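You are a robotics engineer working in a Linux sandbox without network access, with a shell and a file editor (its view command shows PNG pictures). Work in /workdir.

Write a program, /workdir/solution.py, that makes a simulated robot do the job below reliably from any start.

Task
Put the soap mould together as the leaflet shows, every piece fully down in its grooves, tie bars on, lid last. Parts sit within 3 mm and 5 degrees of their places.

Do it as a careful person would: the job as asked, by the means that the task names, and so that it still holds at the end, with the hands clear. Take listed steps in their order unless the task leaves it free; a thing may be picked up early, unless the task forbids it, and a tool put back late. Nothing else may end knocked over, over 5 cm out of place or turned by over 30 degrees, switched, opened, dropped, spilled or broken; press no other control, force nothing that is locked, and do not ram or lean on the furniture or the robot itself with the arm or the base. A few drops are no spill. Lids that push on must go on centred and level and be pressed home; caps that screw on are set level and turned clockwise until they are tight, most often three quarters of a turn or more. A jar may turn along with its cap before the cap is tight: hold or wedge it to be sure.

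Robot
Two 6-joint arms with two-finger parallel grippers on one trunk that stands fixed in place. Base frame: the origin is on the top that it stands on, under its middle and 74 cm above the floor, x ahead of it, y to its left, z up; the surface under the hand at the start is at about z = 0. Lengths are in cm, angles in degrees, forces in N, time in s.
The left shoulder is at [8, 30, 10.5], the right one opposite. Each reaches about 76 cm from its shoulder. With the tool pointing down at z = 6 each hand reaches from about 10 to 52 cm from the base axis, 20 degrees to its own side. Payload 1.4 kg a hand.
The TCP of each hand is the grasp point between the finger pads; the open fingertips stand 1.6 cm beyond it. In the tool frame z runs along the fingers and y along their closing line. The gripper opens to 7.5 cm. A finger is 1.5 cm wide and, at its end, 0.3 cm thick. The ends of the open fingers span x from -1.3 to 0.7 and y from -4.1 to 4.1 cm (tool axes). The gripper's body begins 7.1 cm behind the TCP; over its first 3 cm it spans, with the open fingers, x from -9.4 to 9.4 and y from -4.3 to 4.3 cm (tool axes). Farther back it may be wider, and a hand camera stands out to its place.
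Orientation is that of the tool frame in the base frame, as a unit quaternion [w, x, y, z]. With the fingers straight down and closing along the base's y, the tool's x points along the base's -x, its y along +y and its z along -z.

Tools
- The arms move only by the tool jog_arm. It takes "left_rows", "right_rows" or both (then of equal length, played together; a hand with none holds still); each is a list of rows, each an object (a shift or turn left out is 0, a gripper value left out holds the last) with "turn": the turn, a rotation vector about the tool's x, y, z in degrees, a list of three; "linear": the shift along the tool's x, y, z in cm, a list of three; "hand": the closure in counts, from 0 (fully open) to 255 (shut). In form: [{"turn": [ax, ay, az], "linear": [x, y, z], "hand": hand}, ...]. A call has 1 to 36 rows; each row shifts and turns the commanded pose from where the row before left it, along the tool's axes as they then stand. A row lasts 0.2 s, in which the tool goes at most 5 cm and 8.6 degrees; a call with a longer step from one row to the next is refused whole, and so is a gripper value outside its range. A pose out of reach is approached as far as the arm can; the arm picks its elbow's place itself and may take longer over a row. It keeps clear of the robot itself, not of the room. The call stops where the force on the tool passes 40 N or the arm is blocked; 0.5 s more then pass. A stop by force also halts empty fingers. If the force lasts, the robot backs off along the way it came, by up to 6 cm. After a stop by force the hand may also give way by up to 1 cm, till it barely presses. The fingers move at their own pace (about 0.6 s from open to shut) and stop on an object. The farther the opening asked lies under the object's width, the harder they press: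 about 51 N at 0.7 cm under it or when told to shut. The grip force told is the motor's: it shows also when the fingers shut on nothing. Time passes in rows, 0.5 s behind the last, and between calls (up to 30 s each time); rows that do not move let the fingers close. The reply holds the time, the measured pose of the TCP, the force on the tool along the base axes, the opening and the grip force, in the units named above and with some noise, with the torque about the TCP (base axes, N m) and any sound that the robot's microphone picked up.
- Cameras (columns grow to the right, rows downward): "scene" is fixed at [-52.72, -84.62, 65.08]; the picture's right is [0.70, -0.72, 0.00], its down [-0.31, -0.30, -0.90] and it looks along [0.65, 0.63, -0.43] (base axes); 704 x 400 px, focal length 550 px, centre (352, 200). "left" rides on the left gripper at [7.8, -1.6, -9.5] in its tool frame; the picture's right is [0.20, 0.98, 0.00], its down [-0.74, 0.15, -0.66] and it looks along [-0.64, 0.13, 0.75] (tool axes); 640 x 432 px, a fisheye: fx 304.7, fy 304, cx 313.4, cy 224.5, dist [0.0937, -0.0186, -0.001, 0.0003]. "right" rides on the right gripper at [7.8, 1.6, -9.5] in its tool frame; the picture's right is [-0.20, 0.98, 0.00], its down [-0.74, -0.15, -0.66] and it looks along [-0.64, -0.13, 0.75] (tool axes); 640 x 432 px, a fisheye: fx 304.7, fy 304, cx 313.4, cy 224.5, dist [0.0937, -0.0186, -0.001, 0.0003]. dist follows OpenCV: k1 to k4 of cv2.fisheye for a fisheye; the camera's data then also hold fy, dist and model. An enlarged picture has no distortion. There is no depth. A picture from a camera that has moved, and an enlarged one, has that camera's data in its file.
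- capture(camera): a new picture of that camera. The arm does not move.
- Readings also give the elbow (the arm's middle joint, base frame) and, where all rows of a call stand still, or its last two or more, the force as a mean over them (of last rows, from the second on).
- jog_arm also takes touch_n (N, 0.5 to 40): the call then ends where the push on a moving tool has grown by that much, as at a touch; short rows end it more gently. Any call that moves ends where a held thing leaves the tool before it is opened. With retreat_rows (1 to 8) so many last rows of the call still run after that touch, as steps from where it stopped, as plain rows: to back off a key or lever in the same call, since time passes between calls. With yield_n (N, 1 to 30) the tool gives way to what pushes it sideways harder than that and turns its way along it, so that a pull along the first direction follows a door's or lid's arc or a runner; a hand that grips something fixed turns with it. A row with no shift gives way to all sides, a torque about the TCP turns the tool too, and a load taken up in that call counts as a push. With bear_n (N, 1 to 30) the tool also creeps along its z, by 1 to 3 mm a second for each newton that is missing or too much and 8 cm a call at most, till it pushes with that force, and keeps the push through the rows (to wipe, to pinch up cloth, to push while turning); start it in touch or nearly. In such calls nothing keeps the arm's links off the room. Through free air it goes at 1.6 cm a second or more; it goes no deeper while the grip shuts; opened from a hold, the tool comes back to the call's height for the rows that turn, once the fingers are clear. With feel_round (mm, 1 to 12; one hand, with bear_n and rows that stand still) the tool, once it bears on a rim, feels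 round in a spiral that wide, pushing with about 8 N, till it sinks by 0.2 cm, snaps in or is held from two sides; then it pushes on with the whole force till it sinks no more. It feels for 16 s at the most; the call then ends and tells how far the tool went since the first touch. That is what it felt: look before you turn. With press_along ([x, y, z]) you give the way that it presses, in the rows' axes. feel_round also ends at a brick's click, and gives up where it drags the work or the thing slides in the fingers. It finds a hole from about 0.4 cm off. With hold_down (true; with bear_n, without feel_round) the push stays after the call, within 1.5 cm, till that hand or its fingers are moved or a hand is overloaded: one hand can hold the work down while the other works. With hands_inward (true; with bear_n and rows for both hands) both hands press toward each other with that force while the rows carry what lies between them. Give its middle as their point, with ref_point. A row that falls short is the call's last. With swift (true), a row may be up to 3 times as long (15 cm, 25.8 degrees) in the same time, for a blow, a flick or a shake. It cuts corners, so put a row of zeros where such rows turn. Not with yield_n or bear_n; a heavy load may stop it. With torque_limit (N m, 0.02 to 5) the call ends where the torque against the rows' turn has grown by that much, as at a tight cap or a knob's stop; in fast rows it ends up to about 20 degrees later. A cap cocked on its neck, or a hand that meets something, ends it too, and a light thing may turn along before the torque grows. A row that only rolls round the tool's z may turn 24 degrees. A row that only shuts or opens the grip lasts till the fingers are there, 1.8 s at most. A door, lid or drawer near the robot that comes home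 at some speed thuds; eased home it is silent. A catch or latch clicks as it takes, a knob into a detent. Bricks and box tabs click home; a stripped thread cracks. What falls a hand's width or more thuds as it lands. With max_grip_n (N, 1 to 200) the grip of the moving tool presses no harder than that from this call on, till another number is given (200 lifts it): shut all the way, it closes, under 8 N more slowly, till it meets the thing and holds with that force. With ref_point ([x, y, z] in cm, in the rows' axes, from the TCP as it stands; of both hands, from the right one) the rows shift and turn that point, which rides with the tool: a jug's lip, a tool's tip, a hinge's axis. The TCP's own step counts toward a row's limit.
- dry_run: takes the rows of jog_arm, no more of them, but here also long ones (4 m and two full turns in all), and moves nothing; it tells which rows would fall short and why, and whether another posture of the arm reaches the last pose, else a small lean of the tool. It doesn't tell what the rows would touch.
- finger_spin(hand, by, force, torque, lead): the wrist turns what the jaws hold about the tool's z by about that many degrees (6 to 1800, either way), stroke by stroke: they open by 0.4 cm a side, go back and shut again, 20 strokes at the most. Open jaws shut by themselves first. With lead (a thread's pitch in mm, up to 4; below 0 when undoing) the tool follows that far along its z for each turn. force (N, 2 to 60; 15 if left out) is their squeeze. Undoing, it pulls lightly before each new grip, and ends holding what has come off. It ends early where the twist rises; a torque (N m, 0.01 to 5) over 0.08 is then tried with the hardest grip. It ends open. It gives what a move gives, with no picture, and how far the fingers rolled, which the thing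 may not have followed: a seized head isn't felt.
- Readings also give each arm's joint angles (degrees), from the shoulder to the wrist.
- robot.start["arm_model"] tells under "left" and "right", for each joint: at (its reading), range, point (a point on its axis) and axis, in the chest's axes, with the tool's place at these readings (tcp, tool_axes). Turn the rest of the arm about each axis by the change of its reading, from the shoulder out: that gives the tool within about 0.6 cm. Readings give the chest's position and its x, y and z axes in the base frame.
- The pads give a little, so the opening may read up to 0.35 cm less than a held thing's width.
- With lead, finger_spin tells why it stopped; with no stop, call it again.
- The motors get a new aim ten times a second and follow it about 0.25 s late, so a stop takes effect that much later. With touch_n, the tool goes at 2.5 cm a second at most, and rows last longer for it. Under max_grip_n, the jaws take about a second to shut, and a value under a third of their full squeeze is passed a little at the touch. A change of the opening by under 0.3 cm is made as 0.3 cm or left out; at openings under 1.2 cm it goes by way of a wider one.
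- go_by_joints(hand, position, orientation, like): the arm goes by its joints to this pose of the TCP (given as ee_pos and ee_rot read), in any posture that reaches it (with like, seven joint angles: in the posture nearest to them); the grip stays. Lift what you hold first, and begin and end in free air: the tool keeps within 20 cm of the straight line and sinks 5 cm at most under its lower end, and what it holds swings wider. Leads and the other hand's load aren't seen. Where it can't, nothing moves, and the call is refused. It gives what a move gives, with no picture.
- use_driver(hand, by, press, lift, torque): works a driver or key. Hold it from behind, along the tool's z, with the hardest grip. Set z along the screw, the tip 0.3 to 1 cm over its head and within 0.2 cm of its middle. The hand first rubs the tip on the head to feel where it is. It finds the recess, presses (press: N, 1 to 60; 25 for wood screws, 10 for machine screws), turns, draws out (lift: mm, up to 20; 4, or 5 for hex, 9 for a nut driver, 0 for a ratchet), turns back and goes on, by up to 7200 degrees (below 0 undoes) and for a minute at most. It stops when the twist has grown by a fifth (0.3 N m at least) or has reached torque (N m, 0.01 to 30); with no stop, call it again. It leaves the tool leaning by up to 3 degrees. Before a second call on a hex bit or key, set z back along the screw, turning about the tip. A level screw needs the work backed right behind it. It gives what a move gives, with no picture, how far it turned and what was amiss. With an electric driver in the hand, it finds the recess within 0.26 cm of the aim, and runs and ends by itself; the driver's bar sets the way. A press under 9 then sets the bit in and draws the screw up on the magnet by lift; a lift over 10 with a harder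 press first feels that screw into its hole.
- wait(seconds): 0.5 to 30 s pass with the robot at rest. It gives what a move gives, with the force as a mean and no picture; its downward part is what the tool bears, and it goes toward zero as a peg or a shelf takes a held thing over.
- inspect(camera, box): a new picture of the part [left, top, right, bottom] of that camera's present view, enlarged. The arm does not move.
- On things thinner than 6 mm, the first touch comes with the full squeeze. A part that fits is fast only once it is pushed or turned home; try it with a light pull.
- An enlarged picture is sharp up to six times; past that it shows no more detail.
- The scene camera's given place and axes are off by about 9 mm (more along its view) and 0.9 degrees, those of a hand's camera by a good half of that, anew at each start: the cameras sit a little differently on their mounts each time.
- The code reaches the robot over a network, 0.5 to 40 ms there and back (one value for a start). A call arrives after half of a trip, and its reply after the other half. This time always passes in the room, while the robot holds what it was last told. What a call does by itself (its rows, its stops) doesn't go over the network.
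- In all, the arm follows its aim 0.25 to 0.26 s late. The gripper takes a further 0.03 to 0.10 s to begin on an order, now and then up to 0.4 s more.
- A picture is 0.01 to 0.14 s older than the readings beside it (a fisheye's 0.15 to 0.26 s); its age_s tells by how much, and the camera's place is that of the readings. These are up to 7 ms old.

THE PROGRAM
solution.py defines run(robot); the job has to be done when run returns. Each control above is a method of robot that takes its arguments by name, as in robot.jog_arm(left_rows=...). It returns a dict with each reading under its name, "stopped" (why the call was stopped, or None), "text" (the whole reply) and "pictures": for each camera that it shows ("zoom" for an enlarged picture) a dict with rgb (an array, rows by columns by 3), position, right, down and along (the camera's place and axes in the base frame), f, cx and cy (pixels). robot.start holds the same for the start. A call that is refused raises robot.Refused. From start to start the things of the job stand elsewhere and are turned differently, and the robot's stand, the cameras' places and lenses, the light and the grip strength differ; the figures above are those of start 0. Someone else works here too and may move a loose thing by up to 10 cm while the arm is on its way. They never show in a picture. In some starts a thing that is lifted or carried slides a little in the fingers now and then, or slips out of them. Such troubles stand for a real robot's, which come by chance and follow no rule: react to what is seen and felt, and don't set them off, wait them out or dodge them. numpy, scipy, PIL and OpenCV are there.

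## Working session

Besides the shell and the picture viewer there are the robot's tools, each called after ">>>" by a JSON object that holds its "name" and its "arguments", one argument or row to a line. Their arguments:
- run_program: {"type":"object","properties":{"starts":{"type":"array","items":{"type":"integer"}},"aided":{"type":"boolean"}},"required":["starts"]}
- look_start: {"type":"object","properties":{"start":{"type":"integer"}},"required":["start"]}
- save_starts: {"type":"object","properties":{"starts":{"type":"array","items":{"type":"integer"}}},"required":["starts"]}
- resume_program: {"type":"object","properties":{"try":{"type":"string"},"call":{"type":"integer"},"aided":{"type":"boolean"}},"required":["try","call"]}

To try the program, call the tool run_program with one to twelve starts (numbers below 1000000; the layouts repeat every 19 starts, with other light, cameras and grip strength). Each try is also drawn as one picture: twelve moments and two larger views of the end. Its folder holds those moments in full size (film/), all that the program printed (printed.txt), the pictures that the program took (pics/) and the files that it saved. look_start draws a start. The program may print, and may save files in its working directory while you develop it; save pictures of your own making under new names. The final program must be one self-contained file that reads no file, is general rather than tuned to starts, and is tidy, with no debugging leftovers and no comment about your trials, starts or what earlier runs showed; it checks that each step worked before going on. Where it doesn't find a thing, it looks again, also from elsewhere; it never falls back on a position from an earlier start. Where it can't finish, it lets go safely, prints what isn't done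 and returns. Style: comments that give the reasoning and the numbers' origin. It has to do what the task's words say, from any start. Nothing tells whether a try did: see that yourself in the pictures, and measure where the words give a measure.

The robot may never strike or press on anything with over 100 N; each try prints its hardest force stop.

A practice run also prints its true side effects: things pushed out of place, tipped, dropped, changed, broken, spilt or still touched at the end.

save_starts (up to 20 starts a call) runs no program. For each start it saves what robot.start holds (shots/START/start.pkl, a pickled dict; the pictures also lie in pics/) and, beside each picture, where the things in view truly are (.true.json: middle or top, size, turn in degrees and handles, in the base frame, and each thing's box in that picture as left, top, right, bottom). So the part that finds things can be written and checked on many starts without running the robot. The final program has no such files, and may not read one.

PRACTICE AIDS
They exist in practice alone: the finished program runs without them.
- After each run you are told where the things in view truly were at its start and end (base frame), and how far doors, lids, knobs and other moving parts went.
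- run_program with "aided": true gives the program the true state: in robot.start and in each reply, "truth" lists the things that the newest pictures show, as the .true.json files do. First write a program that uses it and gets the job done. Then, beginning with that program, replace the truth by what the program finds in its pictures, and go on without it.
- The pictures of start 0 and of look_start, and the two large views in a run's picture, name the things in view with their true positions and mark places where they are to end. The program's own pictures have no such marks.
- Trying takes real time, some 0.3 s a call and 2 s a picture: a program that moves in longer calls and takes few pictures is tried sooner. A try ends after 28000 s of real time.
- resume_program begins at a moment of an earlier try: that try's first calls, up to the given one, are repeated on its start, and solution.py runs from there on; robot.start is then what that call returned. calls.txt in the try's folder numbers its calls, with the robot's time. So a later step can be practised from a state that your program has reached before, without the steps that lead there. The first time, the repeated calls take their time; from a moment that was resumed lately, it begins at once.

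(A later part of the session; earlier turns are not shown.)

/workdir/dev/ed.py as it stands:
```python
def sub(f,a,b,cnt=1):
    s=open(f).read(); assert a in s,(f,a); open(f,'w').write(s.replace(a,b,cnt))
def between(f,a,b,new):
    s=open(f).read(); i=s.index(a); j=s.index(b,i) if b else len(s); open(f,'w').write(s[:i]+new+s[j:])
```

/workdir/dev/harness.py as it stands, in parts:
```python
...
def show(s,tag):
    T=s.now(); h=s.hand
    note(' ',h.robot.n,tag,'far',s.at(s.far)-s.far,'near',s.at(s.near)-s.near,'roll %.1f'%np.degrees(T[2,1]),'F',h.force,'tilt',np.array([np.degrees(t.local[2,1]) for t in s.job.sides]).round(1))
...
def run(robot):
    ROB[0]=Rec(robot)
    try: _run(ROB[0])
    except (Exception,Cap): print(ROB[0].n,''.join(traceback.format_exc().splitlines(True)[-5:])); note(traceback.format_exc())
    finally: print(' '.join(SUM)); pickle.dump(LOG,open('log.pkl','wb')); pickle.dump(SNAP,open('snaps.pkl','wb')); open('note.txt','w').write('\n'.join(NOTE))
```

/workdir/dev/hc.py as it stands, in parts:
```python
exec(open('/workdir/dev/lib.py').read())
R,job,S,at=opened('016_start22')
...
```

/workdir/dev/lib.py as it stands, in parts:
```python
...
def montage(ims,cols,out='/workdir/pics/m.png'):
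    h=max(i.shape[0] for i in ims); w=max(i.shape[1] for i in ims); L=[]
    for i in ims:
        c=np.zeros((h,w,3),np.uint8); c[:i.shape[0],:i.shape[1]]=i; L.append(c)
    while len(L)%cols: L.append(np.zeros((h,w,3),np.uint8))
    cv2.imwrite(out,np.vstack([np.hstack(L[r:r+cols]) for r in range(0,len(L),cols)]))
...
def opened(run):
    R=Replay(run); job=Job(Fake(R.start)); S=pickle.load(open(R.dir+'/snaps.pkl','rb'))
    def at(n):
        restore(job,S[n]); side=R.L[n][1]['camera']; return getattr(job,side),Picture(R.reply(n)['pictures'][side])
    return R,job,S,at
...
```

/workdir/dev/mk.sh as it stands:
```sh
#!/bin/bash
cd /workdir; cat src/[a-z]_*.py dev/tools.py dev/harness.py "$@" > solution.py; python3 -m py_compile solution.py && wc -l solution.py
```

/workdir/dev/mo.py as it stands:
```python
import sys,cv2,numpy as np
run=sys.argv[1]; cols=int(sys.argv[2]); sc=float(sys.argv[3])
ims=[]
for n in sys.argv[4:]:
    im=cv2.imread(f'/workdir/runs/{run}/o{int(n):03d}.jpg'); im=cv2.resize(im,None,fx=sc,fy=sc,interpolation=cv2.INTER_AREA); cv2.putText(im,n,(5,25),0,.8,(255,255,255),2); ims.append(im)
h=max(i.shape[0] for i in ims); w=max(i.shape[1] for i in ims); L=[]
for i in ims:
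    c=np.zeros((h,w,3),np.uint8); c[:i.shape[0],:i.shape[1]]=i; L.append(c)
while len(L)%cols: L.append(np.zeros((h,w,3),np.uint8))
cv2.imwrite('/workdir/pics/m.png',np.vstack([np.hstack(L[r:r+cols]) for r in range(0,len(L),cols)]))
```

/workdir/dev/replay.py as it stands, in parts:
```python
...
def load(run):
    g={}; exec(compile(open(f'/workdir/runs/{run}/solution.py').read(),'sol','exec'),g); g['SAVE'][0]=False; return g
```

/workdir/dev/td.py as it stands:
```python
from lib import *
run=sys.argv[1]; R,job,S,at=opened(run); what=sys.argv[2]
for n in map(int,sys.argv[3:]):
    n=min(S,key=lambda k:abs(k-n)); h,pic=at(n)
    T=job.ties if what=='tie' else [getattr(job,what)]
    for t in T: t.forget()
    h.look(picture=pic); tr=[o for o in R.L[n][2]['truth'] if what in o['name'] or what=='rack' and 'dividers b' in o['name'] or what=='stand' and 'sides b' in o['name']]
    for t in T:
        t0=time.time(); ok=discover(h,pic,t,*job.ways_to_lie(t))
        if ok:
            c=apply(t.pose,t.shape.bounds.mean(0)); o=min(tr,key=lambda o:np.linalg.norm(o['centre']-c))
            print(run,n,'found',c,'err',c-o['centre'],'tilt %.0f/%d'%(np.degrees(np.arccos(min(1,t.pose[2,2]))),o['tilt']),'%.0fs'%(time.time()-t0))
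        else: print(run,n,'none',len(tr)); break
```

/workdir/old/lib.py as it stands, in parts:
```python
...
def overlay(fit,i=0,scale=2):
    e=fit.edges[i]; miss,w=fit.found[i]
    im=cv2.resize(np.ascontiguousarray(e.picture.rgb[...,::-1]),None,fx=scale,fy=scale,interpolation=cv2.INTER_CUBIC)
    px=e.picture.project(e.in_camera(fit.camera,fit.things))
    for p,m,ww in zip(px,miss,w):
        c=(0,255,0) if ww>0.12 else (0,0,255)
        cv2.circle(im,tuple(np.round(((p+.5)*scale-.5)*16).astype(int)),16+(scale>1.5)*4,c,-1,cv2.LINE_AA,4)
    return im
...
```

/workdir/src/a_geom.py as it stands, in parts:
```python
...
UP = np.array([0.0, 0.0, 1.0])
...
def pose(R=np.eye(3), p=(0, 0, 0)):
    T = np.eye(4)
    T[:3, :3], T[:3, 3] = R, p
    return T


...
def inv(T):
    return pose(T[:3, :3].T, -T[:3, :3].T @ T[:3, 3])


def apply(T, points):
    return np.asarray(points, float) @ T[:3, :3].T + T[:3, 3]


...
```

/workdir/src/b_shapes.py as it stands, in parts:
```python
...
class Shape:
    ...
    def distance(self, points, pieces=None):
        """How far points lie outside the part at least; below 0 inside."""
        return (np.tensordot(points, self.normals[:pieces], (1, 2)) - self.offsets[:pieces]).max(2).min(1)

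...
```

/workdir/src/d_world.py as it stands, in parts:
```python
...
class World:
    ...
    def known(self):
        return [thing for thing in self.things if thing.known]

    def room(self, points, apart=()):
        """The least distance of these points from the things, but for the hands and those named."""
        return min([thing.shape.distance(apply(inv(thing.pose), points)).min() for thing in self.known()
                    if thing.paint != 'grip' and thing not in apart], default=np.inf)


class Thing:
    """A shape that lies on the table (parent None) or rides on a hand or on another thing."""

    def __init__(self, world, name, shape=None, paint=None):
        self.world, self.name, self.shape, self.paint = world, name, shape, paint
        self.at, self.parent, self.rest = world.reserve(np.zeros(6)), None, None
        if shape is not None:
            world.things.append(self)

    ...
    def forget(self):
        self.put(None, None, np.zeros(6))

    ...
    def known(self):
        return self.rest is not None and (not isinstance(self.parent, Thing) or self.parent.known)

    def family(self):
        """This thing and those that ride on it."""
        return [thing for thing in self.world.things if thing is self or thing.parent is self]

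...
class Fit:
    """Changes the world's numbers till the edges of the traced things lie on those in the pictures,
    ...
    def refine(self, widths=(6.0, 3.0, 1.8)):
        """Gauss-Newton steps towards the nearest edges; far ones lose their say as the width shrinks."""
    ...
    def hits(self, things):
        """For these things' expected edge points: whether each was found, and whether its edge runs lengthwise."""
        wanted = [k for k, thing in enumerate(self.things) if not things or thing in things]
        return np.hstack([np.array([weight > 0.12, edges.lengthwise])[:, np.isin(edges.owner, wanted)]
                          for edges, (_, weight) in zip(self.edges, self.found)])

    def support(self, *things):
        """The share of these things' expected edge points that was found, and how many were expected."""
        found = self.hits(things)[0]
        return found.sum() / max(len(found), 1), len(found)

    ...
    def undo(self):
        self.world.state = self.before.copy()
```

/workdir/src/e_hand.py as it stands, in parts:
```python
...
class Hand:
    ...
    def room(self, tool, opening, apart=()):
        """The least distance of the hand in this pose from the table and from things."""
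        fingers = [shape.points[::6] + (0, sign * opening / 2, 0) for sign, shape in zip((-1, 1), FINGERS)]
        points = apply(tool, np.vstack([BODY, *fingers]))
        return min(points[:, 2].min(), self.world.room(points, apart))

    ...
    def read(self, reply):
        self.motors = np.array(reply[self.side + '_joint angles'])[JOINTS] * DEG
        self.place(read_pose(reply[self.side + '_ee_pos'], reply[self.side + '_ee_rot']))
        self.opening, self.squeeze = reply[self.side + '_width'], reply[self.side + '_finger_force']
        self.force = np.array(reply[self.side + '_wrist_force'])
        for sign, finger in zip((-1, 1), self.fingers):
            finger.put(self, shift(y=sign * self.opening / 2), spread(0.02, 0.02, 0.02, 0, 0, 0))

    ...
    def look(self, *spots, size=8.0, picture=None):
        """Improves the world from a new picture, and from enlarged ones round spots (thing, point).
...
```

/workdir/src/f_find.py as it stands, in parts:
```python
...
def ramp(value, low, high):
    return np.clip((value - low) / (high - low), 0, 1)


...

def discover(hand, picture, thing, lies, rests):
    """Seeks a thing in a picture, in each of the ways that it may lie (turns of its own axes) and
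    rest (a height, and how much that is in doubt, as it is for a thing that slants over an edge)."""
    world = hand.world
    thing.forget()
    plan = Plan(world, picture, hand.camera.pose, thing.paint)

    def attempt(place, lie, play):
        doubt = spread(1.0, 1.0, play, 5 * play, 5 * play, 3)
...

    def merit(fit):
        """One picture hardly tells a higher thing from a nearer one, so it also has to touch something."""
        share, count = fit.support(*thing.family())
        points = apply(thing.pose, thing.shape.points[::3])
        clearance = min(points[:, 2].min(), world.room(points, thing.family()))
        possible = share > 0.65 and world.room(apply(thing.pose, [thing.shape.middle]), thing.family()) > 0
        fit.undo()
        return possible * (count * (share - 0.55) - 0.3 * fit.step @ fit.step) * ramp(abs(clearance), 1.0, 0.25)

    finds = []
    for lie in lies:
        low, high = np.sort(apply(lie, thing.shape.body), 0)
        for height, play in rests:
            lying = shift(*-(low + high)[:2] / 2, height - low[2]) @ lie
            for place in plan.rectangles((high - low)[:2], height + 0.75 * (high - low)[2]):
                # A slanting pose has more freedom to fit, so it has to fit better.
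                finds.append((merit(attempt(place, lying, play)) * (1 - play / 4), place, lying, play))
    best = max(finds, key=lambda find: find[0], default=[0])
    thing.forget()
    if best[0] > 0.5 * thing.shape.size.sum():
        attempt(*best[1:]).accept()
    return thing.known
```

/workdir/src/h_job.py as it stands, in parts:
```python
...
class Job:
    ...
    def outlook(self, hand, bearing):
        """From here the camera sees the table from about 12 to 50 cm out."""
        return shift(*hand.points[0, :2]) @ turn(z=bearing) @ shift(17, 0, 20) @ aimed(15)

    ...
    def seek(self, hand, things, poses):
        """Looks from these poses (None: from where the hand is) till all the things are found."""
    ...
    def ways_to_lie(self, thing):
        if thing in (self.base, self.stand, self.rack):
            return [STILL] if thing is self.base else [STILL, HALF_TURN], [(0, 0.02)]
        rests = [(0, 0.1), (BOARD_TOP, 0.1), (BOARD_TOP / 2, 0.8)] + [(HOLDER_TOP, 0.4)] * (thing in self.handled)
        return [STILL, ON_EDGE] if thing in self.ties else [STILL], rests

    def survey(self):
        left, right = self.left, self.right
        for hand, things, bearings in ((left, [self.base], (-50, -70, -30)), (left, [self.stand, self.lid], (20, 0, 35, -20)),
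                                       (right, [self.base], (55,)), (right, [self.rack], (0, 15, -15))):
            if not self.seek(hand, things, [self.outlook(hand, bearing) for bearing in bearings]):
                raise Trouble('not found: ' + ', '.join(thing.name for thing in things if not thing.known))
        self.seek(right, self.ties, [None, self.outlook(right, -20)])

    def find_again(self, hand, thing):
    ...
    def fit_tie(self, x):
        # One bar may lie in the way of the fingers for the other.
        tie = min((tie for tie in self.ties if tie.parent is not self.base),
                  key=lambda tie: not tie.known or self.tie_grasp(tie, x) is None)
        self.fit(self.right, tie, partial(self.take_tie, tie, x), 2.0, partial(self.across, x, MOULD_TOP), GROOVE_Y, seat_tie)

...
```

View /workdir/pics/m.png

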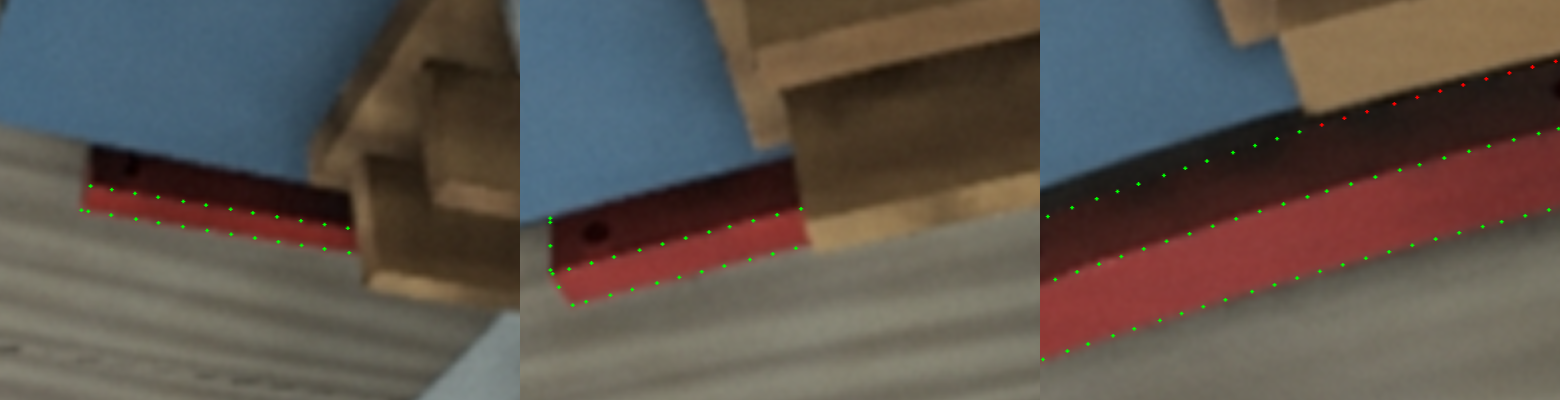

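```bash
cd /workdir; cat > /tmp/p.py <<'E'
import sys; sys.path.insert(0,'/workdir/dev')
from ed import *
H='src/h_job.py';F='src/f_find.py'
between(F,'    def merit(fit):','    finds = []','''    def explained():
        fit = Fit(world, hand.camera, [picture], world.known()).refine((1.8,))
        fit.undo()
        share, count = fit.support()
        return count * (share - 0.55)

    def merit(fit):
        """What the thing adds to the edges that are explained: edges taken from its neighbours don't count.
        One picture hardly tells a higher thing from a nearer one, so it also has to rest on something."""
        points, middle = apply(thing.pose, thing.shape.points[::3]), apply(thing.pose, thing.shape.middle)
        lowest = points[:, 2].min()
        around_it, inside, below = (world.room(p, thing.family()) for p in (points, [middle], [middle * (1, 1, 0) + lowest * UP]))
        amiss = max(abs(min(lowest, around_it)), min(lowest, below))
        gain = 0
        if fit.support(*thing.family())[0] > 0.65 and inside > 0 and amiss < 1:
            gain = (explained() - without - 0.3 * fit.step @ fit.step) * ramp(amiss, 1.0, 0.25)
        fit.undo()
        return gain

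    without = explained()
''')
sub(H,'''        self.seek(right, self.ties, [None, self.outlook(right, -20)])
''','')
sub(H,'''        # One bar may lie in the way of the fingers for the other.
''','''        self.seek(self.right, self.ties, [self.outlook(self.right, -12)])
        # One bar may lie in the way of the fingers for the other.
''')
sub('dev/td.py',"c-o['centre'],","c-o['centre']-(job.rack.pose[:3,3]+1.5*UP-[x for x in R.start['truth'] if 'dividers b' in x['name']][0]['centre'] if what=='tie' else 0),")
E
python3 /tmp/p.py; cd dev; export OMP_NUM_THREADS=1; (python3 td.py 021_start2 tie 13 166 168 171 173 175; python3 td.py 020_start0 tie 11 498; python3 td.py 020_start2 tie 432) & (python3 td.py 021_start6 tie 14 166 170; python3 td.py 020_start4 tie 11; python3 td.py 020_start6 lid 7 9; python3 td.py 020_start6 stand 7 ;python3 td.py 020_start6 base 2; python3 td.py 020_start6 rack 13;python3 td.py 020_start0 rack 11; python3 td.py 020_start0 stand 5; python3 td.py 020_start0 base 2 9); wait
```

```text
021_start6 14 none 2
021_start6 168 found [ 49.93 -40.55   0.77] err [-0.09 -0.16 -0.04] tilt 1/0 3s
021_start6 168 none 2
021_start6 171 found [ 50.08 -40.5    0.79] err [-0.14 -0.14 -0.02] tilt 0/0 3s
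021_start6 171 none 2
020_start4 11 found [ 20.75 -42.68   2.21] err [-0.02  0.07  0.01] tilt 0/0 3s
020_start4 11 found [ 23.96 -36.37   2.32] err [-0.15  0.06  0.12] tilt 0/0 4s
020_start6 7 found [35.81 35.38  3.33] err [ 0.01  1.38 -0.07] tilt 0/0 2s
020_start6 10 none 1
020_start6 7 found [39.07 46.33  1.51] err [-0.23  1.33  0.01] tilt 0/0 2s
020_start6 3 found [32.77  2.    1.3 ] err [ 2.17  0.9  -0.  ] tilt 0/0 1s
020_start6 13 found [ 37.02 -26.54   1.5 ] err [ 0.22  0.76 -0.  ] tilt 0/0 2s
021_start2 13 found [ 19.61 -42.33   2.22] err [-0.2   0.35  0.03] tilt 0/0 4s
021_start2 13 none 2
021_start2 166 found [ 19.56 -42.3    2.16] err [-0.2   0.32 -0.04] tilt 0/0 3s
021_start2 166 none 2
021_start2 168 found [ 53.23 -33.81   1.56] err [-0.33 -0.38  0.46] tilt 13/90 4s
021_start2 168 none 2
021_start2 170 found [ 53.17 -33.4    1.44] err [-0.41 -0.1   0.34] tilt 91/90 3s
021_start2 170 none 2
021_start2 173 found [ 53.92 -33.45   0.96] err [ 0.13 -0.17 -0.15] tilt 20/90 3s
021_start2 173 none 2
021_start2 175 found [ 53.72 -33.13   1.48] err [-0.18  0.03  0.37] tilt 17/90 3s
021_start2 175 none 2
020_start0 11 found [ 34.85 -26.66   1.5 ] err [-1.65 -0.16 -0.  ] tilt 0/0 2s
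020_start0 5 found [32.84 41.69  1.5 ] err [-2.26 -0.61  0.  ] tilt 0/0 2s
020_start0 3 found [30.36  4.52  1.3 ] err [-2.74 -1.68 -0.  ] tilt 0/0 1s
020_start0 8 found [29.96  5.02  1.3 ] err [-3.14 -1.18  0.  ] tilt 0/0 1s
020_start0 11 found [ 23.9  -29.96   2.21] err [ 0.03 -0.07  0.01] tilt 0/0 3s
020_start0 11 found [ 17.64 -37.11   2.2 ] err [0.05 0.02 0.  ] tilt 0/0 3s
020_start0 498 found [ 16.24 -38.12   2.25] err [-0.19  0.3   0.06] tilt 0/0 3s
020_start0 498 none 2
020_start2 432 found [ 52.74 -34.58   1.07] err [-0.03 -0.53 -0.05] tilt 90/90 3s
020_start2 432 none 2
```

```bash
cd /workdir; cat > dev/td3.py <<'E'
from lib import *
src=open('/workdir/src/f_find.py').read().replace("        fit.undo()\n        return gain","        if fit.support(*thing.family())[0]>.6: print('  ',(apply(inv(REF),middle)),'R',thing.pose[2,:3],'%.2f %d'%fit.support(*thing.family()),'amiss %.2f chi %.1f gain %.1f'%(amiss,np.linalg.norm(fit.step),gain))\n        fit.undo()\n        return gain")
exec(src)
R,job,S,at=opened(sys.argv[1])
for n in sys.argv[3:]:
    h,pic=at(int(n)); t=job.ties[1] if sys.argv[2]=='tie' else getattr(job,sys.argv[2]); t.forget(); h.look(picture=pic); REF=job.rack.pose if sys.argv[2]=='tie' else np.eye(4); print(n)
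    discover(h,pic,t,*job.ways_to_lie(t))
E
cd dev; export OMP_NUM_THREADS=1; python3 td3.py 021_start2 tie 170 173; python3 td3.py 020_start6 base 3
```

```text
170
   [20.01 -1.12  0.75] R [-0.01 -0.    1.  ] 0.65 31 amiss 0.03 chi 2.8 gain 0.0
   [19.98 -1.28  0.74] R [-0.01 -0.    1.  ] 0.65 31 amiss 0.03 chi 2.6 gain 0.0
   [18.17 -0.5   2.07] R [-0.01  0.    1.  ] 0.76 34 amiss 0.77 chi 4.2 gain 0.6
   [18.5  -0.86  2.02] R [-0.  0.  1.] 0.67 36 amiss 1.14 chi 4.0 gain 0.0
   [20.38 -1.09  0.43] R [-0.09  0.22  0.97] 1.00 27 amiss 1.08 chi 3.7 gain 0.0
   [18.98 -1.45  1.36] R [-0.12  0.08  0.99] 0.88 24 amiss 0.28 chi 3.1 gain 3.8
   [20.13 -0.75  0.74] R [-0.1   0.23  0.97] 1.00 26 amiss 0.86 chi 4.1 gain 1.1
   [19.33 -0.94  1.09] R [-0.01  1.    0.  ] 1.00 27 amiss 0.05 chi 6.3 gain 0.2
   [19.28 -1.15  1.08] R [-0.01  1.   -0.  ] 1.00 25 amiss 0.07 chi 6.4 gain 0.7
   [17.95 -0.37  2.4 ] R [-0.  1. -0.] 0.86 36 amiss 0.46 chi 2.9 gain 5.7
   [17.94 -0.57  2.36] R [-0.  1.  0.] 0.92 36 amiss 0.51 chi 3.7 gain 6.6
   [18.04 -0.17  2.4 ] R [-0.  1. -0.] 0.86 36 amiss 0.46 chi 3.3 gain 5.1
   [19.   -0.66  1.44] R [-0.05  1.   -0.01] 1.00 27 amiss 0.04 chi 1.8 gain 12.7
   [16.1   0.14  3.07] R [ 0.03  0.97 -0.24] 0.61 36 amiss 0.58 chi 4.4 gain 0.0
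   [19.26 -0.97  1.14] R [-0.04  1.    0.  ] 1.00 28 amiss 0.23 chi 2.6 gain 9.6
173
   [18.4  -1.07  2.33] R [-0.01  0.    1.  ] 0.65 99 amiss 0.91 chi 2.6 gain 0.0
   [18.5  -0.27  2.32] R [-0.01  0.    1.  ] 0.64 98 amiss 0.93 chi 3.0 gain 0.0
   [19.54 -0.77  0.93] R [-0.05 -0.34  0.94] 0.85 106 amiss 0.43 chi 5.1 gain 15.4
   [20.24 -1.43 -0.19] R [-0.05  0.29  0.96] 0.87 70 amiss 1.51 chi 5.1 gain 0.0
   [18.29 -4.15  2.76] R [0.05 0.05 1.  ] 0.62 107 amiss 0.70 chi 2.4 gain 0.0
   [17.14  1.21  2.55] R [ 0.  1. -0.] 0.65 75 amiss 0.04 chi 1.8 gain -0.9
   [19.29 -0.9   1.22] R [-0.03  1.    0.04] 0.62 105 amiss 0.09 chi 1.2 gain 0.0
   [17.94  0.02  1.54] R [ 0.12  0.98 -0.14] 0.89 62 amiss 0.56 chi 3.4 gain 6.1
   [19.21 -1.09  1.22] R [-0.03  1.    0.04] 0.62 104 amiss 0.09 chi 2.2 gain 0.0
3
   [30.67  1.75  1.3 ] R [ 0. -0.  1.] 0.99 270 amiss 0.00 chi 1.3 gain 118.8
   [28.59  1.78  1.3 ] R [-0. -0.  1.] 0.99 270 amiss 0.00 chi 2.9 gain 115.9
   [32.77  2.    1.3 ] R [ 0. -0.  1.] 0.99 271 amiss 0.00 chi 2.3 gain 119.0
   [29.29  2.64  1.3 ] R [-0.  0.  1.] 0.73 332 amiss 0.01 chi 6.2 gain 47.1
```

```bash
cd /workdir; cat > /tmp/p.py <<'E'
import sys; sys.path.insert(0,'/workdir/dev')
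from ed import *
F='src/f_find.py'
sub(F,'''        gain = 0
        if fit.support(*thing.family())[0] > 0.65 and inside > 0 and amiss < 1:
            gain = (explained() - without - 0.3 * fit.step @ fit.step) * ramp(amiss, 1.0, 0.25)
''','''        found, lengthwise = fit.hits(thing.family())
        gain = 0
        if found.sum() > 0.65 * len(found) and (found & ~lengthwise).sum() >= 4 and inside > 0 and amiss < 1:
            gain = (explained() - without) * ramp(amiss, 1.0, 0.25)
''')
sub(F,'''        One picture hardly tells a higher thing from a nearer one, so it also has to rest on something."""''','''        An end of it has to show. And as one picture hardly tells a higher thing from a nearer one,
        it has to rest on something."""''')
E
python3 /tmp/p.py; cd dev; export OMP_NUM_THREADS=1; (python3 td.py 021_start2 tie 168 171 173 175; python3 td.py 020_start0 tie 11 498; python3 td.py 020_start2 tie 432) & (python3 td.py 021_start6 tie 166; python3 td.py 020_start6 lid 7; python3 td.py 020_start6 base 2 5 10; python3 td.py 020_start0 base 2 9;  python3 td.py 020_start2 base 2 9; python3 td.py 020_start4 base 2 9); wait; cd ..; dev/mk.sh
```

```text
021_start6 168 found [ 50.29 -40.49   0.71] err [-0.03 -0.13 -0.1 ] tilt 0/0 3s
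021_start6 168 none 2
020_start6 7 found [35.81 35.38  3.33] err [ 0.01  1.38 -0.07] tilt 0/0 2s
020_start6 3 found [32.77  2.    1.3 ] err [ 2.17  0.9  -0.  ] tilt 0/0 1s
020_start6 5 none 1
020_start6 10 found [33.27  2.39  1.3 ] err [2.67 1.29 0.  ] tilt 0/0 1s
020_start0 3 found [32.61  4.67  1.3 ] err [-0.49 -1.53 -0.  ] tilt 0/0 1s
020_start0 8 found [29.96  5.02  1.3 ] err [-3.14 -1.18  0.  ] tilt 0/0 1s
020_start2 3 found [31.01  1.35  1.3 ] err [-1.49 -1.45  0.  ] tilt 0/0 1s
020_start2 8 found [30.15  1.02  1.32] err [-2.35 -1.78  0.02] tilt 0/0 1s
020_start4 3 found [28.9  4.9  1.3] err [-1.4 -2.4  0. ] tilt 0/0 1s
020_start4 8 found [29.69  5.93  1.31] err [-0.61 -1.37  0.01] tilt 0/0 1s
021_start2 168 found [ 52.72 -34.04   1.86] err [-0.74 -0.5   0.76] tilt 13/90 3s
021_start2 168 none 2
021_start2 170 found [ 53.49 -33.69   1.1 ] err [-0.   -0.36 -0.  ] tilt 90/90 3s
021_start2 170 none 2
021_start2 173 found [ 53.92 -33.45   0.96] err [ 0.13 -0.17 -0.15] tilt 20/90 3s
021_start2 173 none 2
021_start2 175 found [ 53.72 -33.13   1.48] err [-0.18  0.03  0.37] tilt 17/90 3s
021_start2 175 none 2
020_start0 11 found [ 23.9  -29.96   2.21] err [ 0.03 -0.07  0.01] tilt 0/0 3s
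020_start0 11 found [ 17.64 -37.11   2.2 ] err [0.05 0.02 0.  ] tilt 0/0 3s
020_start0 498 found [ 16.2  -38.1    2.26] err [-0.21  0.32  0.07] tilt 0/0 3s
020_start0 498 none 2
020_start2 432 found [ 52.74 -34.58   1.07] err [-0.03 -0.53 -0.05] tilt 90/90 3s
020_start2 432 none 2
1866 solution.py
```

```bash
cd /workdir; cat > /tmp/p.py <<'E'
import sys; sys.path.insert(0,'/workdir/dev')
from ed import *
F='src/f_find.py';D='src/d_world.py'
between(D,'    def room(self','class Thing','''    def distances(self, points, apart=()):
        """How far each of these points is from the things, but for the hands and those named."""
        return np.min([np.full(len(points), np.inf)] + [
            thing.shape.distance(apply(inv(thing.pose), points)) for thing in self.known()
            if thing.paint != 'grip' and thing not in apart], axis=0)

    def room(self, points, apart=()):
        return self.distances(points, apart).min()


''')
sub(F,'def discover(','''def unrest(thing):
    """How far a thing is from lying at rest (cm): inside something else, or with its middle beside what bears it."""
    world, family = thing.world, thing.family()
    points, middle = apply(thing.pose, thing.shape.points[::3]), apply(thing.pose, thing.shape.middle)
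    borne = points[(points[:, 2] < 0.4) | (world.distances(points - 0.4 * UP, family) < 0), :2]
    if not len(borne) or world.room([middle], family) < 0:
        return np.inf
    beside = -cv2.pointPolygonTest(cv2.convexHull(borne.astype(np.float32)), tuple(middle[:2]), True)
    return max(2 * beside, -points[:, 2].min(), -world.room(points, family))


def discover(''')
between(F,'        points, middle = apply(thing.pose, thing.shape.points[::3]), apply(thing.pose, thing.shape.middle)\n        lowest','        fit.undo()\n        return gain','''        (found, lengthwise), gain = fit.hits(thing.family()), 0
        if found.sum() > 0.65 * len(found) and (found & ~lengthwise).sum() >= 4:
            likely = ramp(unrest(thing), 1.0, 0.25)
            gain = likely and likely * (explained() - without)
''')
E
python3 /tmp/p.py; cd dev; export OMP_NUM_THREADS=1; python3 td.py 021_start2 tie 168 171 173 175 | grep -v none & cat > t4.py <<'E'
from lib import *
R,job,S,at=opened('020_start6'); h,pic=at(3); t=job.base; t.forget(); discover(h,pic,t,*job.ways_to_lie(t))
f=Fit(job.world,h.camera,[pic],[t]).refine(); a,b=f.hits([t]); print((a&~b).sum(),(~b).sum()); montage([overlay(f,0,1.5)],1)
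E
python3 t4.py; wait
```

```text
54 56
021_start2 168 found [ 52.72 -34.04   1.86] err [-0.74 -0.5   0.76] tilt 13/90 3s
021_start2 170 found [ 53.49 -33.69   1.1 ] err [-0.   -0.36 -0.  ] tilt 90/90 3s
021_start2 173 found [ 53.92 -33.45   0.96] err [ 0.13 -0.17 -0.15] tilt 20/90 3s
021_start2 175 found [ 53.93 -33.48   1.11] err [ 0.16 -0.16  0.01] tilt 15/90 3s
```

View /workdir/pics/m.png

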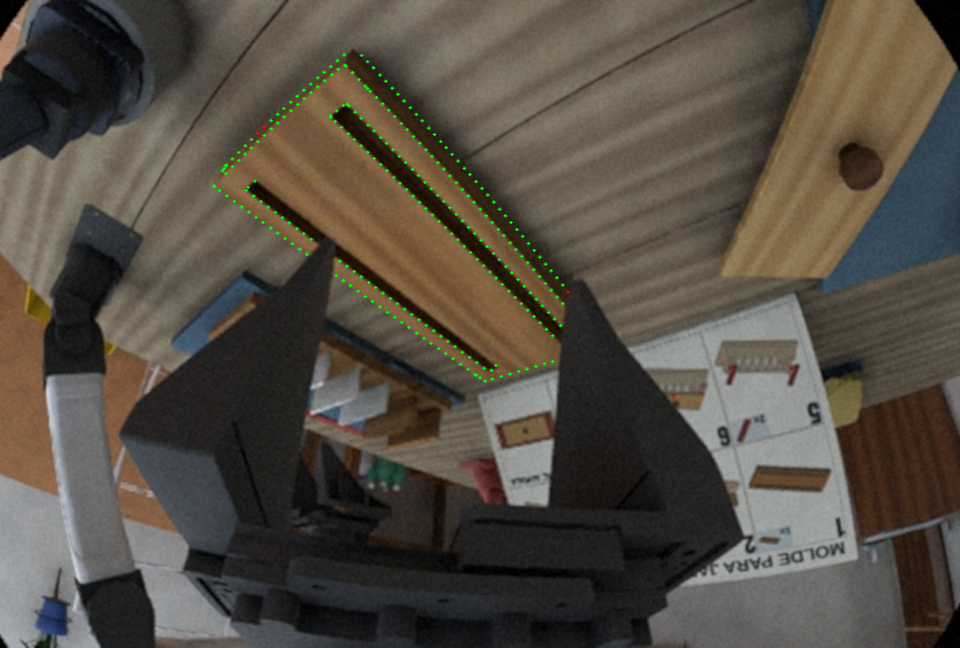

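```bash
cd /workdir; cat > /tmp/p.py <<'E'
import sys; sys.path.insert(0,'/workdir/dev')
from ed import *
F='src/f_find.py'
sub(F,'(explained() - without)','(explained() - without - 0.1 * fit.step @ fit.step)')
sub(F,'(1 - play / 4)','(1 - play / 2.5)')
sub('dev/harness.py',"print(ROB[0].n,''.join(traceback.format_exc().splitlines(True)[-5:]))","print(ROB[0].n,''.join(traceback.format_exc().splitlines(True)[-4:]))")
E
python3 /tmp/p.py; dev/mk.sh
```

```text
1877 solution.py
```

>>> {"name": "run_program", "arguments": {
  "starts": [0,2,6,10,18,3],
  "aided": true
}}

```text
start 0: the program ran to its end; ended at 642 s after 513 calls; force stops 0; side effects: none; picture: runs/022_start0/film.png
truly, at the start (base frame, cm): soap mould base middle [33.1, 6.2, 1.3], turned 141.0 degrees; grooved side middle [34.9, 52.3, 6.0], turned 1.0 degrees; grooved side middle [35.0, 46.8, 6.0], turned -179.0 degrees; mould lid middle [35.2, 36.5, 3.4], turned 1.0 degrees; end board middle [50.5, -21.5, 4.4], turned 0.0 degrees; end board middle [45.9, -21.5, 4.4], turned 0.0 degrees; divider middle [41.3, -21.5, 4.2], turned 0.0 degrees; divider middle [36.7, -21.5, 4.2], turned 0.0 degrees; divider middle [32.1, -21.5, 4.2], turned 0.0 degrees; divider middle [27.5, -21.5, 4.2], turned 0.0 degrees; divider middle [22.9, -21.5, 4.2], turned 0.0 degrees; tie bar middle [19.4, -37.0, 2.2], turned -121.0 degrees; tie bar middle [25.5, -29.8, 2.2], turned -95.0 degrees; soap mould dividers board middle [36.5, -26.5, 1.5], turned -90.0 degrees; soap mould sides board middle [35.1, 42.3, 1.5], turned -89.0 degrees; leaflet middle [64.5, 7.0, 13.3], turned -90.0 degrees
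truly, at the end (base frame, cm): soap mould base middle [28.8, 5.4, 1.3], turned 150.0 degrees; grooved side middle [31.3, 9.7, 5.8], turned -30.0 degrees; grooved side middle [26.3, 1.1, 5.8], turned 150.0 degrees; mould lid middle [35.2, 36.5, 3.4], turned 1.0 degrees; end board middle [40.6, -1.3, 5.6], turned -30.0 degrees; end board middle [17.1, 12.1, 5.6], turned -30.0 degrees; divider middle [36.5, 1.0, 5.4], turned -31.0 degrees; divider middle [32.7, 3.3, 5.4], turned -30.0 degrees; divider middle [28.8, 5.4, 5.4], turned -30.0 degrees; divider middle [25.0, 7.6, 5.4], turned -30.0 degrees; divider middle [21.2, 9.8, 5.4], turned -30.0 degrees; tie bar middle [19.4, -37.0, 2.2], turned -121.0 degrees; tie bar middle [15.6, 13.0, 9.4], turned -30.0 degrees; soap mould sides board middle [35.1, 42.3, 1.5], turned -89.0 degrees; soap mould dividers board middle [36.5, -26.5, 1.5], turned -90.0 degrees
Trying again: the tie bar does not sit right
SLID 468 tie bar [-0.3   0.04 -0.22  0.65 -3.66  0.4 ]
FIND 487 tie bar
Stopped, because the tie bar was not found. Not done: tie bar, clearing the right hand, lid, clearing the left hand
B(28,6,-30) s+33 s+48 e++40 e++35 d++53 d++66 d++37 d++35 d++45 t++57

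start 2: the program ran to its end; ended at 737 s after 568 calls; force stops 1, the hardest at 40 N; side effects: none; picture: runs/022_start2/film.png
truly, at the start (base frame, cm): soap mould base middle [32.5, 2.8, 1.3], turned 157.0 degrees; grooved side middle [34.3, 46.0, 6.0], turned 3.0 degrees; grooved side middle [34.6, 40.6, 6.0], turned -177.0 degrees; mould lid middle [35.2, 30.3, 3.4], turned 3.0 degrees; end board middle [50.5, -26.5, 4.4], turned 0.0 degrees; end board middle [45.9, -26.5, 4.4], turned 0.0 degrees; divider middle [41.3, -26.5, 4.2], turned 0.0 degrees; divider middle [36.7, -26.5, 4.2], turned 0.0 degrees; divider middle [32.1, -26.5, 4.2], turned 0.0 degrees; divider middle [27.5, -26.5, 4.2], turned 0.0 degrees; divider middle [22.9, -26.5, 4.2], turned 0.0 degrees; tie bar middle [22.1, -41.6, 2.2], turned -13.0 degrees; tie bar middle [55.9, -32.4, 1.1], turned 91.0 degrees; soap mould dividers board middle [36.5, -31.5, 1.5], turned -90.0 degrees; soap mould sides board middle [34.9, 36.1, 1.5], turned -87.0 degrees; leaflet middle [64.5, 2.0, 13.3], turned -90.0 degrees
truly, at the end (base frame, cm): soap mould base middle [30.6, 5.0, 1.3], turned 157.0 degrees; grooved side middle [32.6, 9.5, 5.8], turned -23.0 degrees; grooved side middle [28.6, 0.4, 5.8], turned 157.0 degrees; mould lid middle [30.5, 4.8, 10.2], turned -23.0 degrees; divider middle [38.7, 1.4, 5.4], turned -24.0 degrees; tie bar middle [16.6, 10.9, 9.4], turned 156.0 degrees; tie bar middle [44.6, -1.1, 9.4], turned -24.0 degrees; soap mould dividers board middle [36.5, -31.5, 1.5], turned -90.0 degrees; soap mould sides board middle [34.9, 36.1, 1.5], turned -87.0 degrees
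STOPPED 21 stopped in row 1 (right hand): the force on the tool passed its limit at 40 N (the readings are from after the stop); the commanded pose is now the measured one
SLID 46 side [-0.1   0.21 -1.31 -0.03  0.84 -0.54]
FIND 50 base
PUT_BACK 481
FIND 489 tie bar
STOPPED 540 stopped in row 4 (left hand): the held thing left the tool; the commanded pose is now the measured one
Trying again: the lid slipped out
FIND 540 lid
The soap mould is put together.
B(28,6,-23) s+45 s+28 e++56 e++49 d++49 d++47 d++31 d++32 d++60 t+32 t+62 l+38

start 6: the program ran to its end; ended at 144 s after 79 calls; force stops 0; side effects: none; picture: runs/022_start6/film.png
truly, at the start (base frame, cm): soap mould base middle [30.6, 1.1, 1.3], turned -4.0 degrees; grooved side middle [40.4, 55.0, 6.0], turned -6.0 degrees; grooved side middle [39.8, 49.5, 6.0], turned 174.0 degrees; mould lid middle [35.8, 34.0, 3.4], turned -34.0 degrees; end board middle [50.9, -22.4, 4.4], turned 0.0 degrees; end board middle [46.3, -22.3, 4.4], turned 0.0 degrees; divider middle [41.7, -22.3, 4.2], turned 0.0 degrees; divider middle [37.1, -22.3, 4.2], turned 0.0 degrees; divider middle [32.5, -22.2, 4.2], turned 0.0 degrees; divider middle [27.9, -22.2, 4.2], turned 0.0 degrees; divider middle [23.3, -22.1, 4.2], turned 0.0 degrees; tie bar middle [33.3, -36.2, 2.2], turned -20.0 degrees; tie bar middle [50.2, -40.3, 0.8], turned -85.0 degrees; soap mould dividers board middle [36.8, -27.3, 1.5], turned -90.0 degrees; soap mould sides board middle [39.3, 45.0, 1.5], turned -96.0 degrees; leaflet middle [64.5, 7.0, 13.3], turned -90.0 degrees
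truly, at the end (base frame, cm): soap mould base middle [28.1, 5.7, 1.3], turned -35.0 degrees; grooved side middle [40.5, 55.4, 6.0], turned -6.0 degrees; grooved side middle [39.7, 52.1, 6.1], turned 174.0 degrees; mould lid middle [35.8, 34.0, 3.4], turned -34.0 degrees; end board middle [50.9, -22.4, 4.4], turned 0.0 degrees; end board middle [46.3, -22.3, 4.4], turned 0.0 degrees; divider middle [41.7, -22.3, 4.2], turned 0.0 degrees; divider middle [37.1, -22.3, 4.2], turned 0.0 degrees; divider middle [32.5, -22.2, 4.2], turned 0.0 degrees; divider middle [27.9, -22.2, 4.2], turned 0.0 degrees; divider middle [23.3, -22.1, 4.2], turned 0.0 degrees; tie bar middle [33.3, -36.2, 2.2], turned -20.0 degrees; tie bar middle [50.2, -40.3, 0.8], turned -85.0 degrees; soap mould dividers board middle [36.8, -27.3, 1.5], turned -90.0 degrees; soap mould sides board middle [39.3, 45.0, 1.5], turned -96.0 degrees
STOPPED 48 stopped in row 5 (left hand): the held thing left the tool; the commanded pose is now the measured one
Trying again: the side slipped out
FIND 48 side
Stopped, because the side was not found. Not done: side, side, clearing the left hand, end board, end board, divider, divider, divider, divider, divider, tie bar, tie bar, clearing the right hand, lid, clearing the left hand
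B(27,6,-34)

start 10: the program ran to its end; ended at 728 s after 565 calls; force stops 0; side effects: none; picture: runs/022_start10/film.png
truly, at the start (base frame, cm): soap mould base middle [29.4, -0.7, 1.3], turned -173.0 degrees; grooved side middle [41.0, 49.8, 6.0], turned -6.0 degrees; grooved side middle [40.4, 44.3, 6.0], turned 174.0 degrees; mould lid middle [36.8, 27.8, 3.4], turned -128.0 degrees; end board middle [50.5, -26.5, 4.4], turned 0.0 degrees; end board middle [45.9, -26.5, 4.4], turned 0.0 degrees; divider middle [41.3, -26.5, 4.2], turned 0.0 degrees; divider middle [36.7, -26.5, 4.2], turned 0.0 degrees; divider middle [32.1, -26.5, 4.2], turned 0.0 degrees; divider middle [27.5, -26.5, 4.2], turned 0.0 degrees; divider middle [22.9, -26.5, 4.2], turned 0.0 degrees; tie bar middle [15.4, -36.9, 0.8], turned -178.0 degrees; tie bar middle [39.9, -41.8, 2.2], turned -158.0 degrees; soap mould dividers board middle [36.5, -31.5, 1.5], turned -90.0 degrees; soap mould sides board middle [39.9, 39.9, 1.5], turned -96.0 degrees; leaflet middle [64.5, 2.0, 13.3], turned -90.0 degrees
truly, at the end (base frame, cm): soap mould base middle [27.4, 4.8, 1.3], turned 144.0 degrees; grooved side middle [30.4, 8.8, 5.8], turned -36.0 degrees; grooved side middle [24.4, 0.8, 5.8], turned 144.0 degrees; mould lid middle [36.8, 27.8, 3.4], turned -128.0 degrees; end board middle [38.3, -3.2, 5.6], turned -37.0 degrees; end board middle [16.5, 12.7, 5.6], turned -37.0 degrees; divider middle [34.5, -0.4, 5.4], turned -37.0 degrees; divider middle [31.0, 2.2, 5.4], turned -37.0 degrees; divider middle [27.4, 4.8, 5.4], turned -37.0 degrees; divider middle [23.8, 7.3, 5.4], turned -37.0 degrees; divider middle [20.3, 9.9, 5.4], turned -37.0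 degrees; tie bar middle [15.4, -36.9, 0.8], turned -178.0 degrees; tie bar middle [15.1, 13.8, 9.4], turned -36.0 degrees; soap mould dividers board middle [36.5, -31.5, 1.5], turned -90.0 degrees; soap mould sides board middle [39.9, 39.9, 1.5], turned -96.0 degrees
Trying again: the end board does not sit right
SLID 165 end board [ 0.9  -0.   -0.5   0.3  -0.13  0.01]
Trying again: the end board does not sit right
FIND 541 tie bar
Stopped, because the tie bar was not found. Not done: tie bar, clearing the right hand, lid, clearing the left hand
B(27,4,-35) s+30 s+35 e++++++107 e++39 d++46 d-++64 d++40 d++51 d++39 t+39

start 18: the program ran to its end; ended at 648 s after 509 calls; force stops 0; side effects: none; picture: runs/022_start18/film.png
truly, at the start (base frame, cm): soap mould base middle [29.2, -1.2, 1.3], turned -143.0 degrees; grooved side middle [38.1, 43.6, 6.0], turned 7.0 degrees; grooved side middle [38.8, 38.1, 6.0], turned -173.0 degrees; mould lid middle [40.1, 27.9, 3.4], turned 7.0 degrees; end board middle [50.5, -31.5, 4.4], turned 0.0 degrees; end board middle [45.9, -31.5, 4.4], turned 0.0 degrees; divider middle [41.3, -31.5, 4.2], turned 0.0 degrees; divider middle [36.7, -31.5, 4.2], turned 0.0 degrees; divider middle [32.1, -31.5, 4.2], turned 0.0 degrees; divider middle [27.5, -31.5, 4.2], turned 0.0 degrees; divider middle [22.9, -31.5, 4.2], turned 0.0 degrees; tie bar middle [48.3, -45.5, 2.2], turned 149.0 degrees; soap mould sides board middle [39.3, 33.7, 1.5], turned -83.0 degrees; soap mould dividers board middle [36.5, -36.5, 1.5], turned -90.0 degrees; leaflet middle [64.5, -3.0, 13.3], turned -90.0 degrees
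truly, at the end (base frame, cm): soap mould base middle [28.4, 2.7, 1.3], turned 150.0 degrees; grooved side middle [30.9, 7.0, 5.8], turned -30.0 degrees; grooved side middle [25.9, -1.5, 5.8], turned 150.0 degrees; mould lid middle [40.1, 27.9, 3.4], turned 7.0 degrees; end board middle [40.1, -4.0, 5.6], turned -31.0 degrees; end board middle [16.7, 9.5, 5.6], turned -31.0 degrees; divider middle [36.0, -1.7, 5.4], turned -31.0 degrees; divider middle [32.2, 0.5, 5.4], turned -31.0 degrees; divider middle [28.4, 2.7, 5.4], turned -31.0 degrees; divider middle [24.6, 4.9, 5.4], turned -31.0 degrees; divider middle [20.8, 7.2, 5.4], turned -31.0 degrees; tie bar middle [18.2, -45.4, 2.0], turned -146.0 degrees; tie bar middle [15.2, 10.4, 9.4], turned -31.0 degrees; soap mould dividers board middle [36.5, -36.5, 1.5], turned -90.0 degrees; soap mould sides board middle [39.3, 33.7, 1.5], turned -83.0 degrees
FIND 481 tie bar
Stopped, because the tie bar was not found. Not done: tie bar, clearing the right hand, lid, clearing the left hand
B(27,4,-27) s+37 s+29 e++45 e++35 d++38 d++47 d++60 d++49 d++45 t+32

start 3: the program ran to its end; ended at 643 s after 513 calls; force stops 0; side effects: none; picture: runs/022_start3/film.png
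truly, at the start (base frame, cm): soap mould base middle [25.8, 6.7, 1.3], turned -31.0 degrees; grooved side middle [39.3, 54.1, 6.0], turned 8.0 degrees; grooved side middle [40.1, 48.6, 6.0], turned -172.0 degrees; mould lid middle [40.3, 37.6, 3.4], turned -1.0 degrees; end board middle [50.0, -20.7, 4.4], turned 1.0 degrees; end board middle [45.4, -20.8, 4.4], turned 1.0 degrees; divider middle [40.8, -20.9, 4.2], turned 1.0 degrees; divider middle [36.2, -21.0, 4.2], turned 1.0 degrees; divider middle [31.6, -21.1, 4.2], turned 1.0 degrees; divider middle [27.0, -21.2, 4.2], turned 1.0 degrees; divider middle [22.4, -21.3, 4.2], turned 1.0 degrees; tie bar middle [26.2, -38.3, 2.0], turned 41.0 degrees; tie bar middle [42.1, -35.5, 2.2], turned -120.0 degrees; soap mould dividers board middle [36.1, -26.0, 1.5], turned -89.0 degrees; soap mould sides board middle [40.7, 44.2, 1.5], turned -82.0 degrees; leaflet middle [64.5, 7.0, 13.3], turned -90.0 degrees
truly, at the end (base frame, cm): soap mould base middle [25.8, 6.7, 1.3], turned -31.0 degrees; grooved side middle [28.3, 11.0, 5.8], turned -31.0 degrees; grooved side middle [23.1, 2.4, 5.8], turned 149.0 degrees; mould lid middle [25.6, 6.7, 10.2], turned -30.0 degrees; divider middle [33.3, 2.2, 5.4], turned -31.0 degrees; tie bar middle [12.6, 14.6, 9.4], turned 149.0 degrees; tie bar middle [38.9, -1.2, 9.4], turned -32.0 degrees; soap mould dividers board middle [36.1, -26.0, 1.5], turned -89.0 degrees; soap mould sides board middle [40.7, 44.2, 1.5], turned -82.0 degrees
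SLID 473 lid [ 1.2   0.03 -0.23 -2.87 -0.18  0.23]
SLID 488 lid [-0.35  0.07  0.09  1.25  0.99 -0.15]
SLID 496 lid [-1.17  0.18  0.28  3.62  1.64 -0.1 ]
The soap mould is put together.
B(26,6,-32) s+31 s+28 e++44 e++48 d++46 d++42 d++41 d++50 d++50 t+38 t+31 l--+50
```

```bash
cd /workdir; python3 dev/mo.py 022_start10 4 0.4 $(ls runs/022_start10/o5[3-6]*.jpg | sed 's/.*o\([0-9]*\).jpg/\1/' | tail -13 | head -8); grep -c discover runs/022_start10/note.txt; python3 - <<'E'
import pickle,numpy as np
for run,rng in(('022_start6',range(44,50)),('022_start2',list(range(18,23))+list(range(536,542)))):
    L=pickle.load(open(f'/workdir/runs/{run}/log.pkl','rb'))
    for i in rng:
        n,a,r=L[i]; s='left' if 'left_rows' in a or a.get('camera')=='left' else 'right'
        t=[(o['centre'],o['yaw'],o['tilt']) for o in r.get('truth',[]) if o['name'] in(('grooved side',) if '6' in run else ('mould lid',) if i>100 else ('soap mould base',))]
        print(run,i,n,s,len(a.get(s+'_rows',[])),r.get('clock'),r.get(s+'_ee_pos'),r.get(s+'_width'),r.get(s+'_wrist_force'),t if n=='capture' else '')
E
```

```text
16
022_start6 44 jog_arm left 4 58.9 [39.95, 49.09, 7.18] 3.59 [0.6, 1.8, 0.3] 
022_start6 45 capture left 0 None None None None [([40.4, 55.0, 6.0], -6.0, 0), ([39.8, 49.5, 6.0], 174.0, 0)]
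022_start6 46 jog_arm left 5 60.9 [39.95, 49.12, 7.08] 1.37 [1.0, 0.5, 1.0] 
022_start6 47 jog_arm left 5 62.4 [39.77, 49.11, 8.75] 1.37 [0.1, 0.6, -2.2] 
022_start6 48 jog_arm left 6 64.4 [39.69, 49.0, 18.59] 0.0 [-0.1, -0.1, -0.1] 
022_start6 49 capture left 0 None None None None [([40.5, 55.4, 6.0], -6.0, 7), ([39.7, 52.1, 6.1], 174.0, 41)]
022_start2 18 jog_arm right 5 31.1 [34.5, 8.96, 4.38] 3.24 [5.0, 1.7, 9.7] 
022_start2 19 jog_arm right 5 32.6 [34.47, 8.96, 4.35] 3.28 [3.4, 0.4, 11.9] 
022_start2 20 jog_arm right 5 34.2 [34.48, 8.98, 4.31] 3.28 [3.0, 0.6, 15.0] 
022_start2 21 jog_arm right 5 35.0 [34.79, 9.28, 4.16] 2.12 [-2.2, -2.5, 0.1] 
022_start2 22 jog_arm right 2 36.0 [33.91, 9.75, 4.11] 1.84 [-4.6, -5.6, -1.5] 
022_start2 536 capture left 0 None None None None [([35.2, 30.3, 3.4], 3.0, 0)]
022_start2 537 jog_arm left 2 690.9 [35.22, 30.33, 5.34] 5.96 [-0.6, 0.2, 0.3] 
022_start2 538 jog_arm left 5 692.6 [35.25, 30.33, 5.35] 2.88 [0.6, 0.1, 0.8] 
022_start2 539 jog_arm left 5 694.1 [34.77, 30.44, 6.76] 2.88 [-0.4, -0.9, -2.7] 
022_start2 540 jog_arm left 7 695.5 [34.5, 30.66, 12.67] 0.0 [-1.0, -0.9, -1.9] 
022_start2 541 capture left 0 None None None None [([34.0, 30.2, 3.4], 3.0, 0)]
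```

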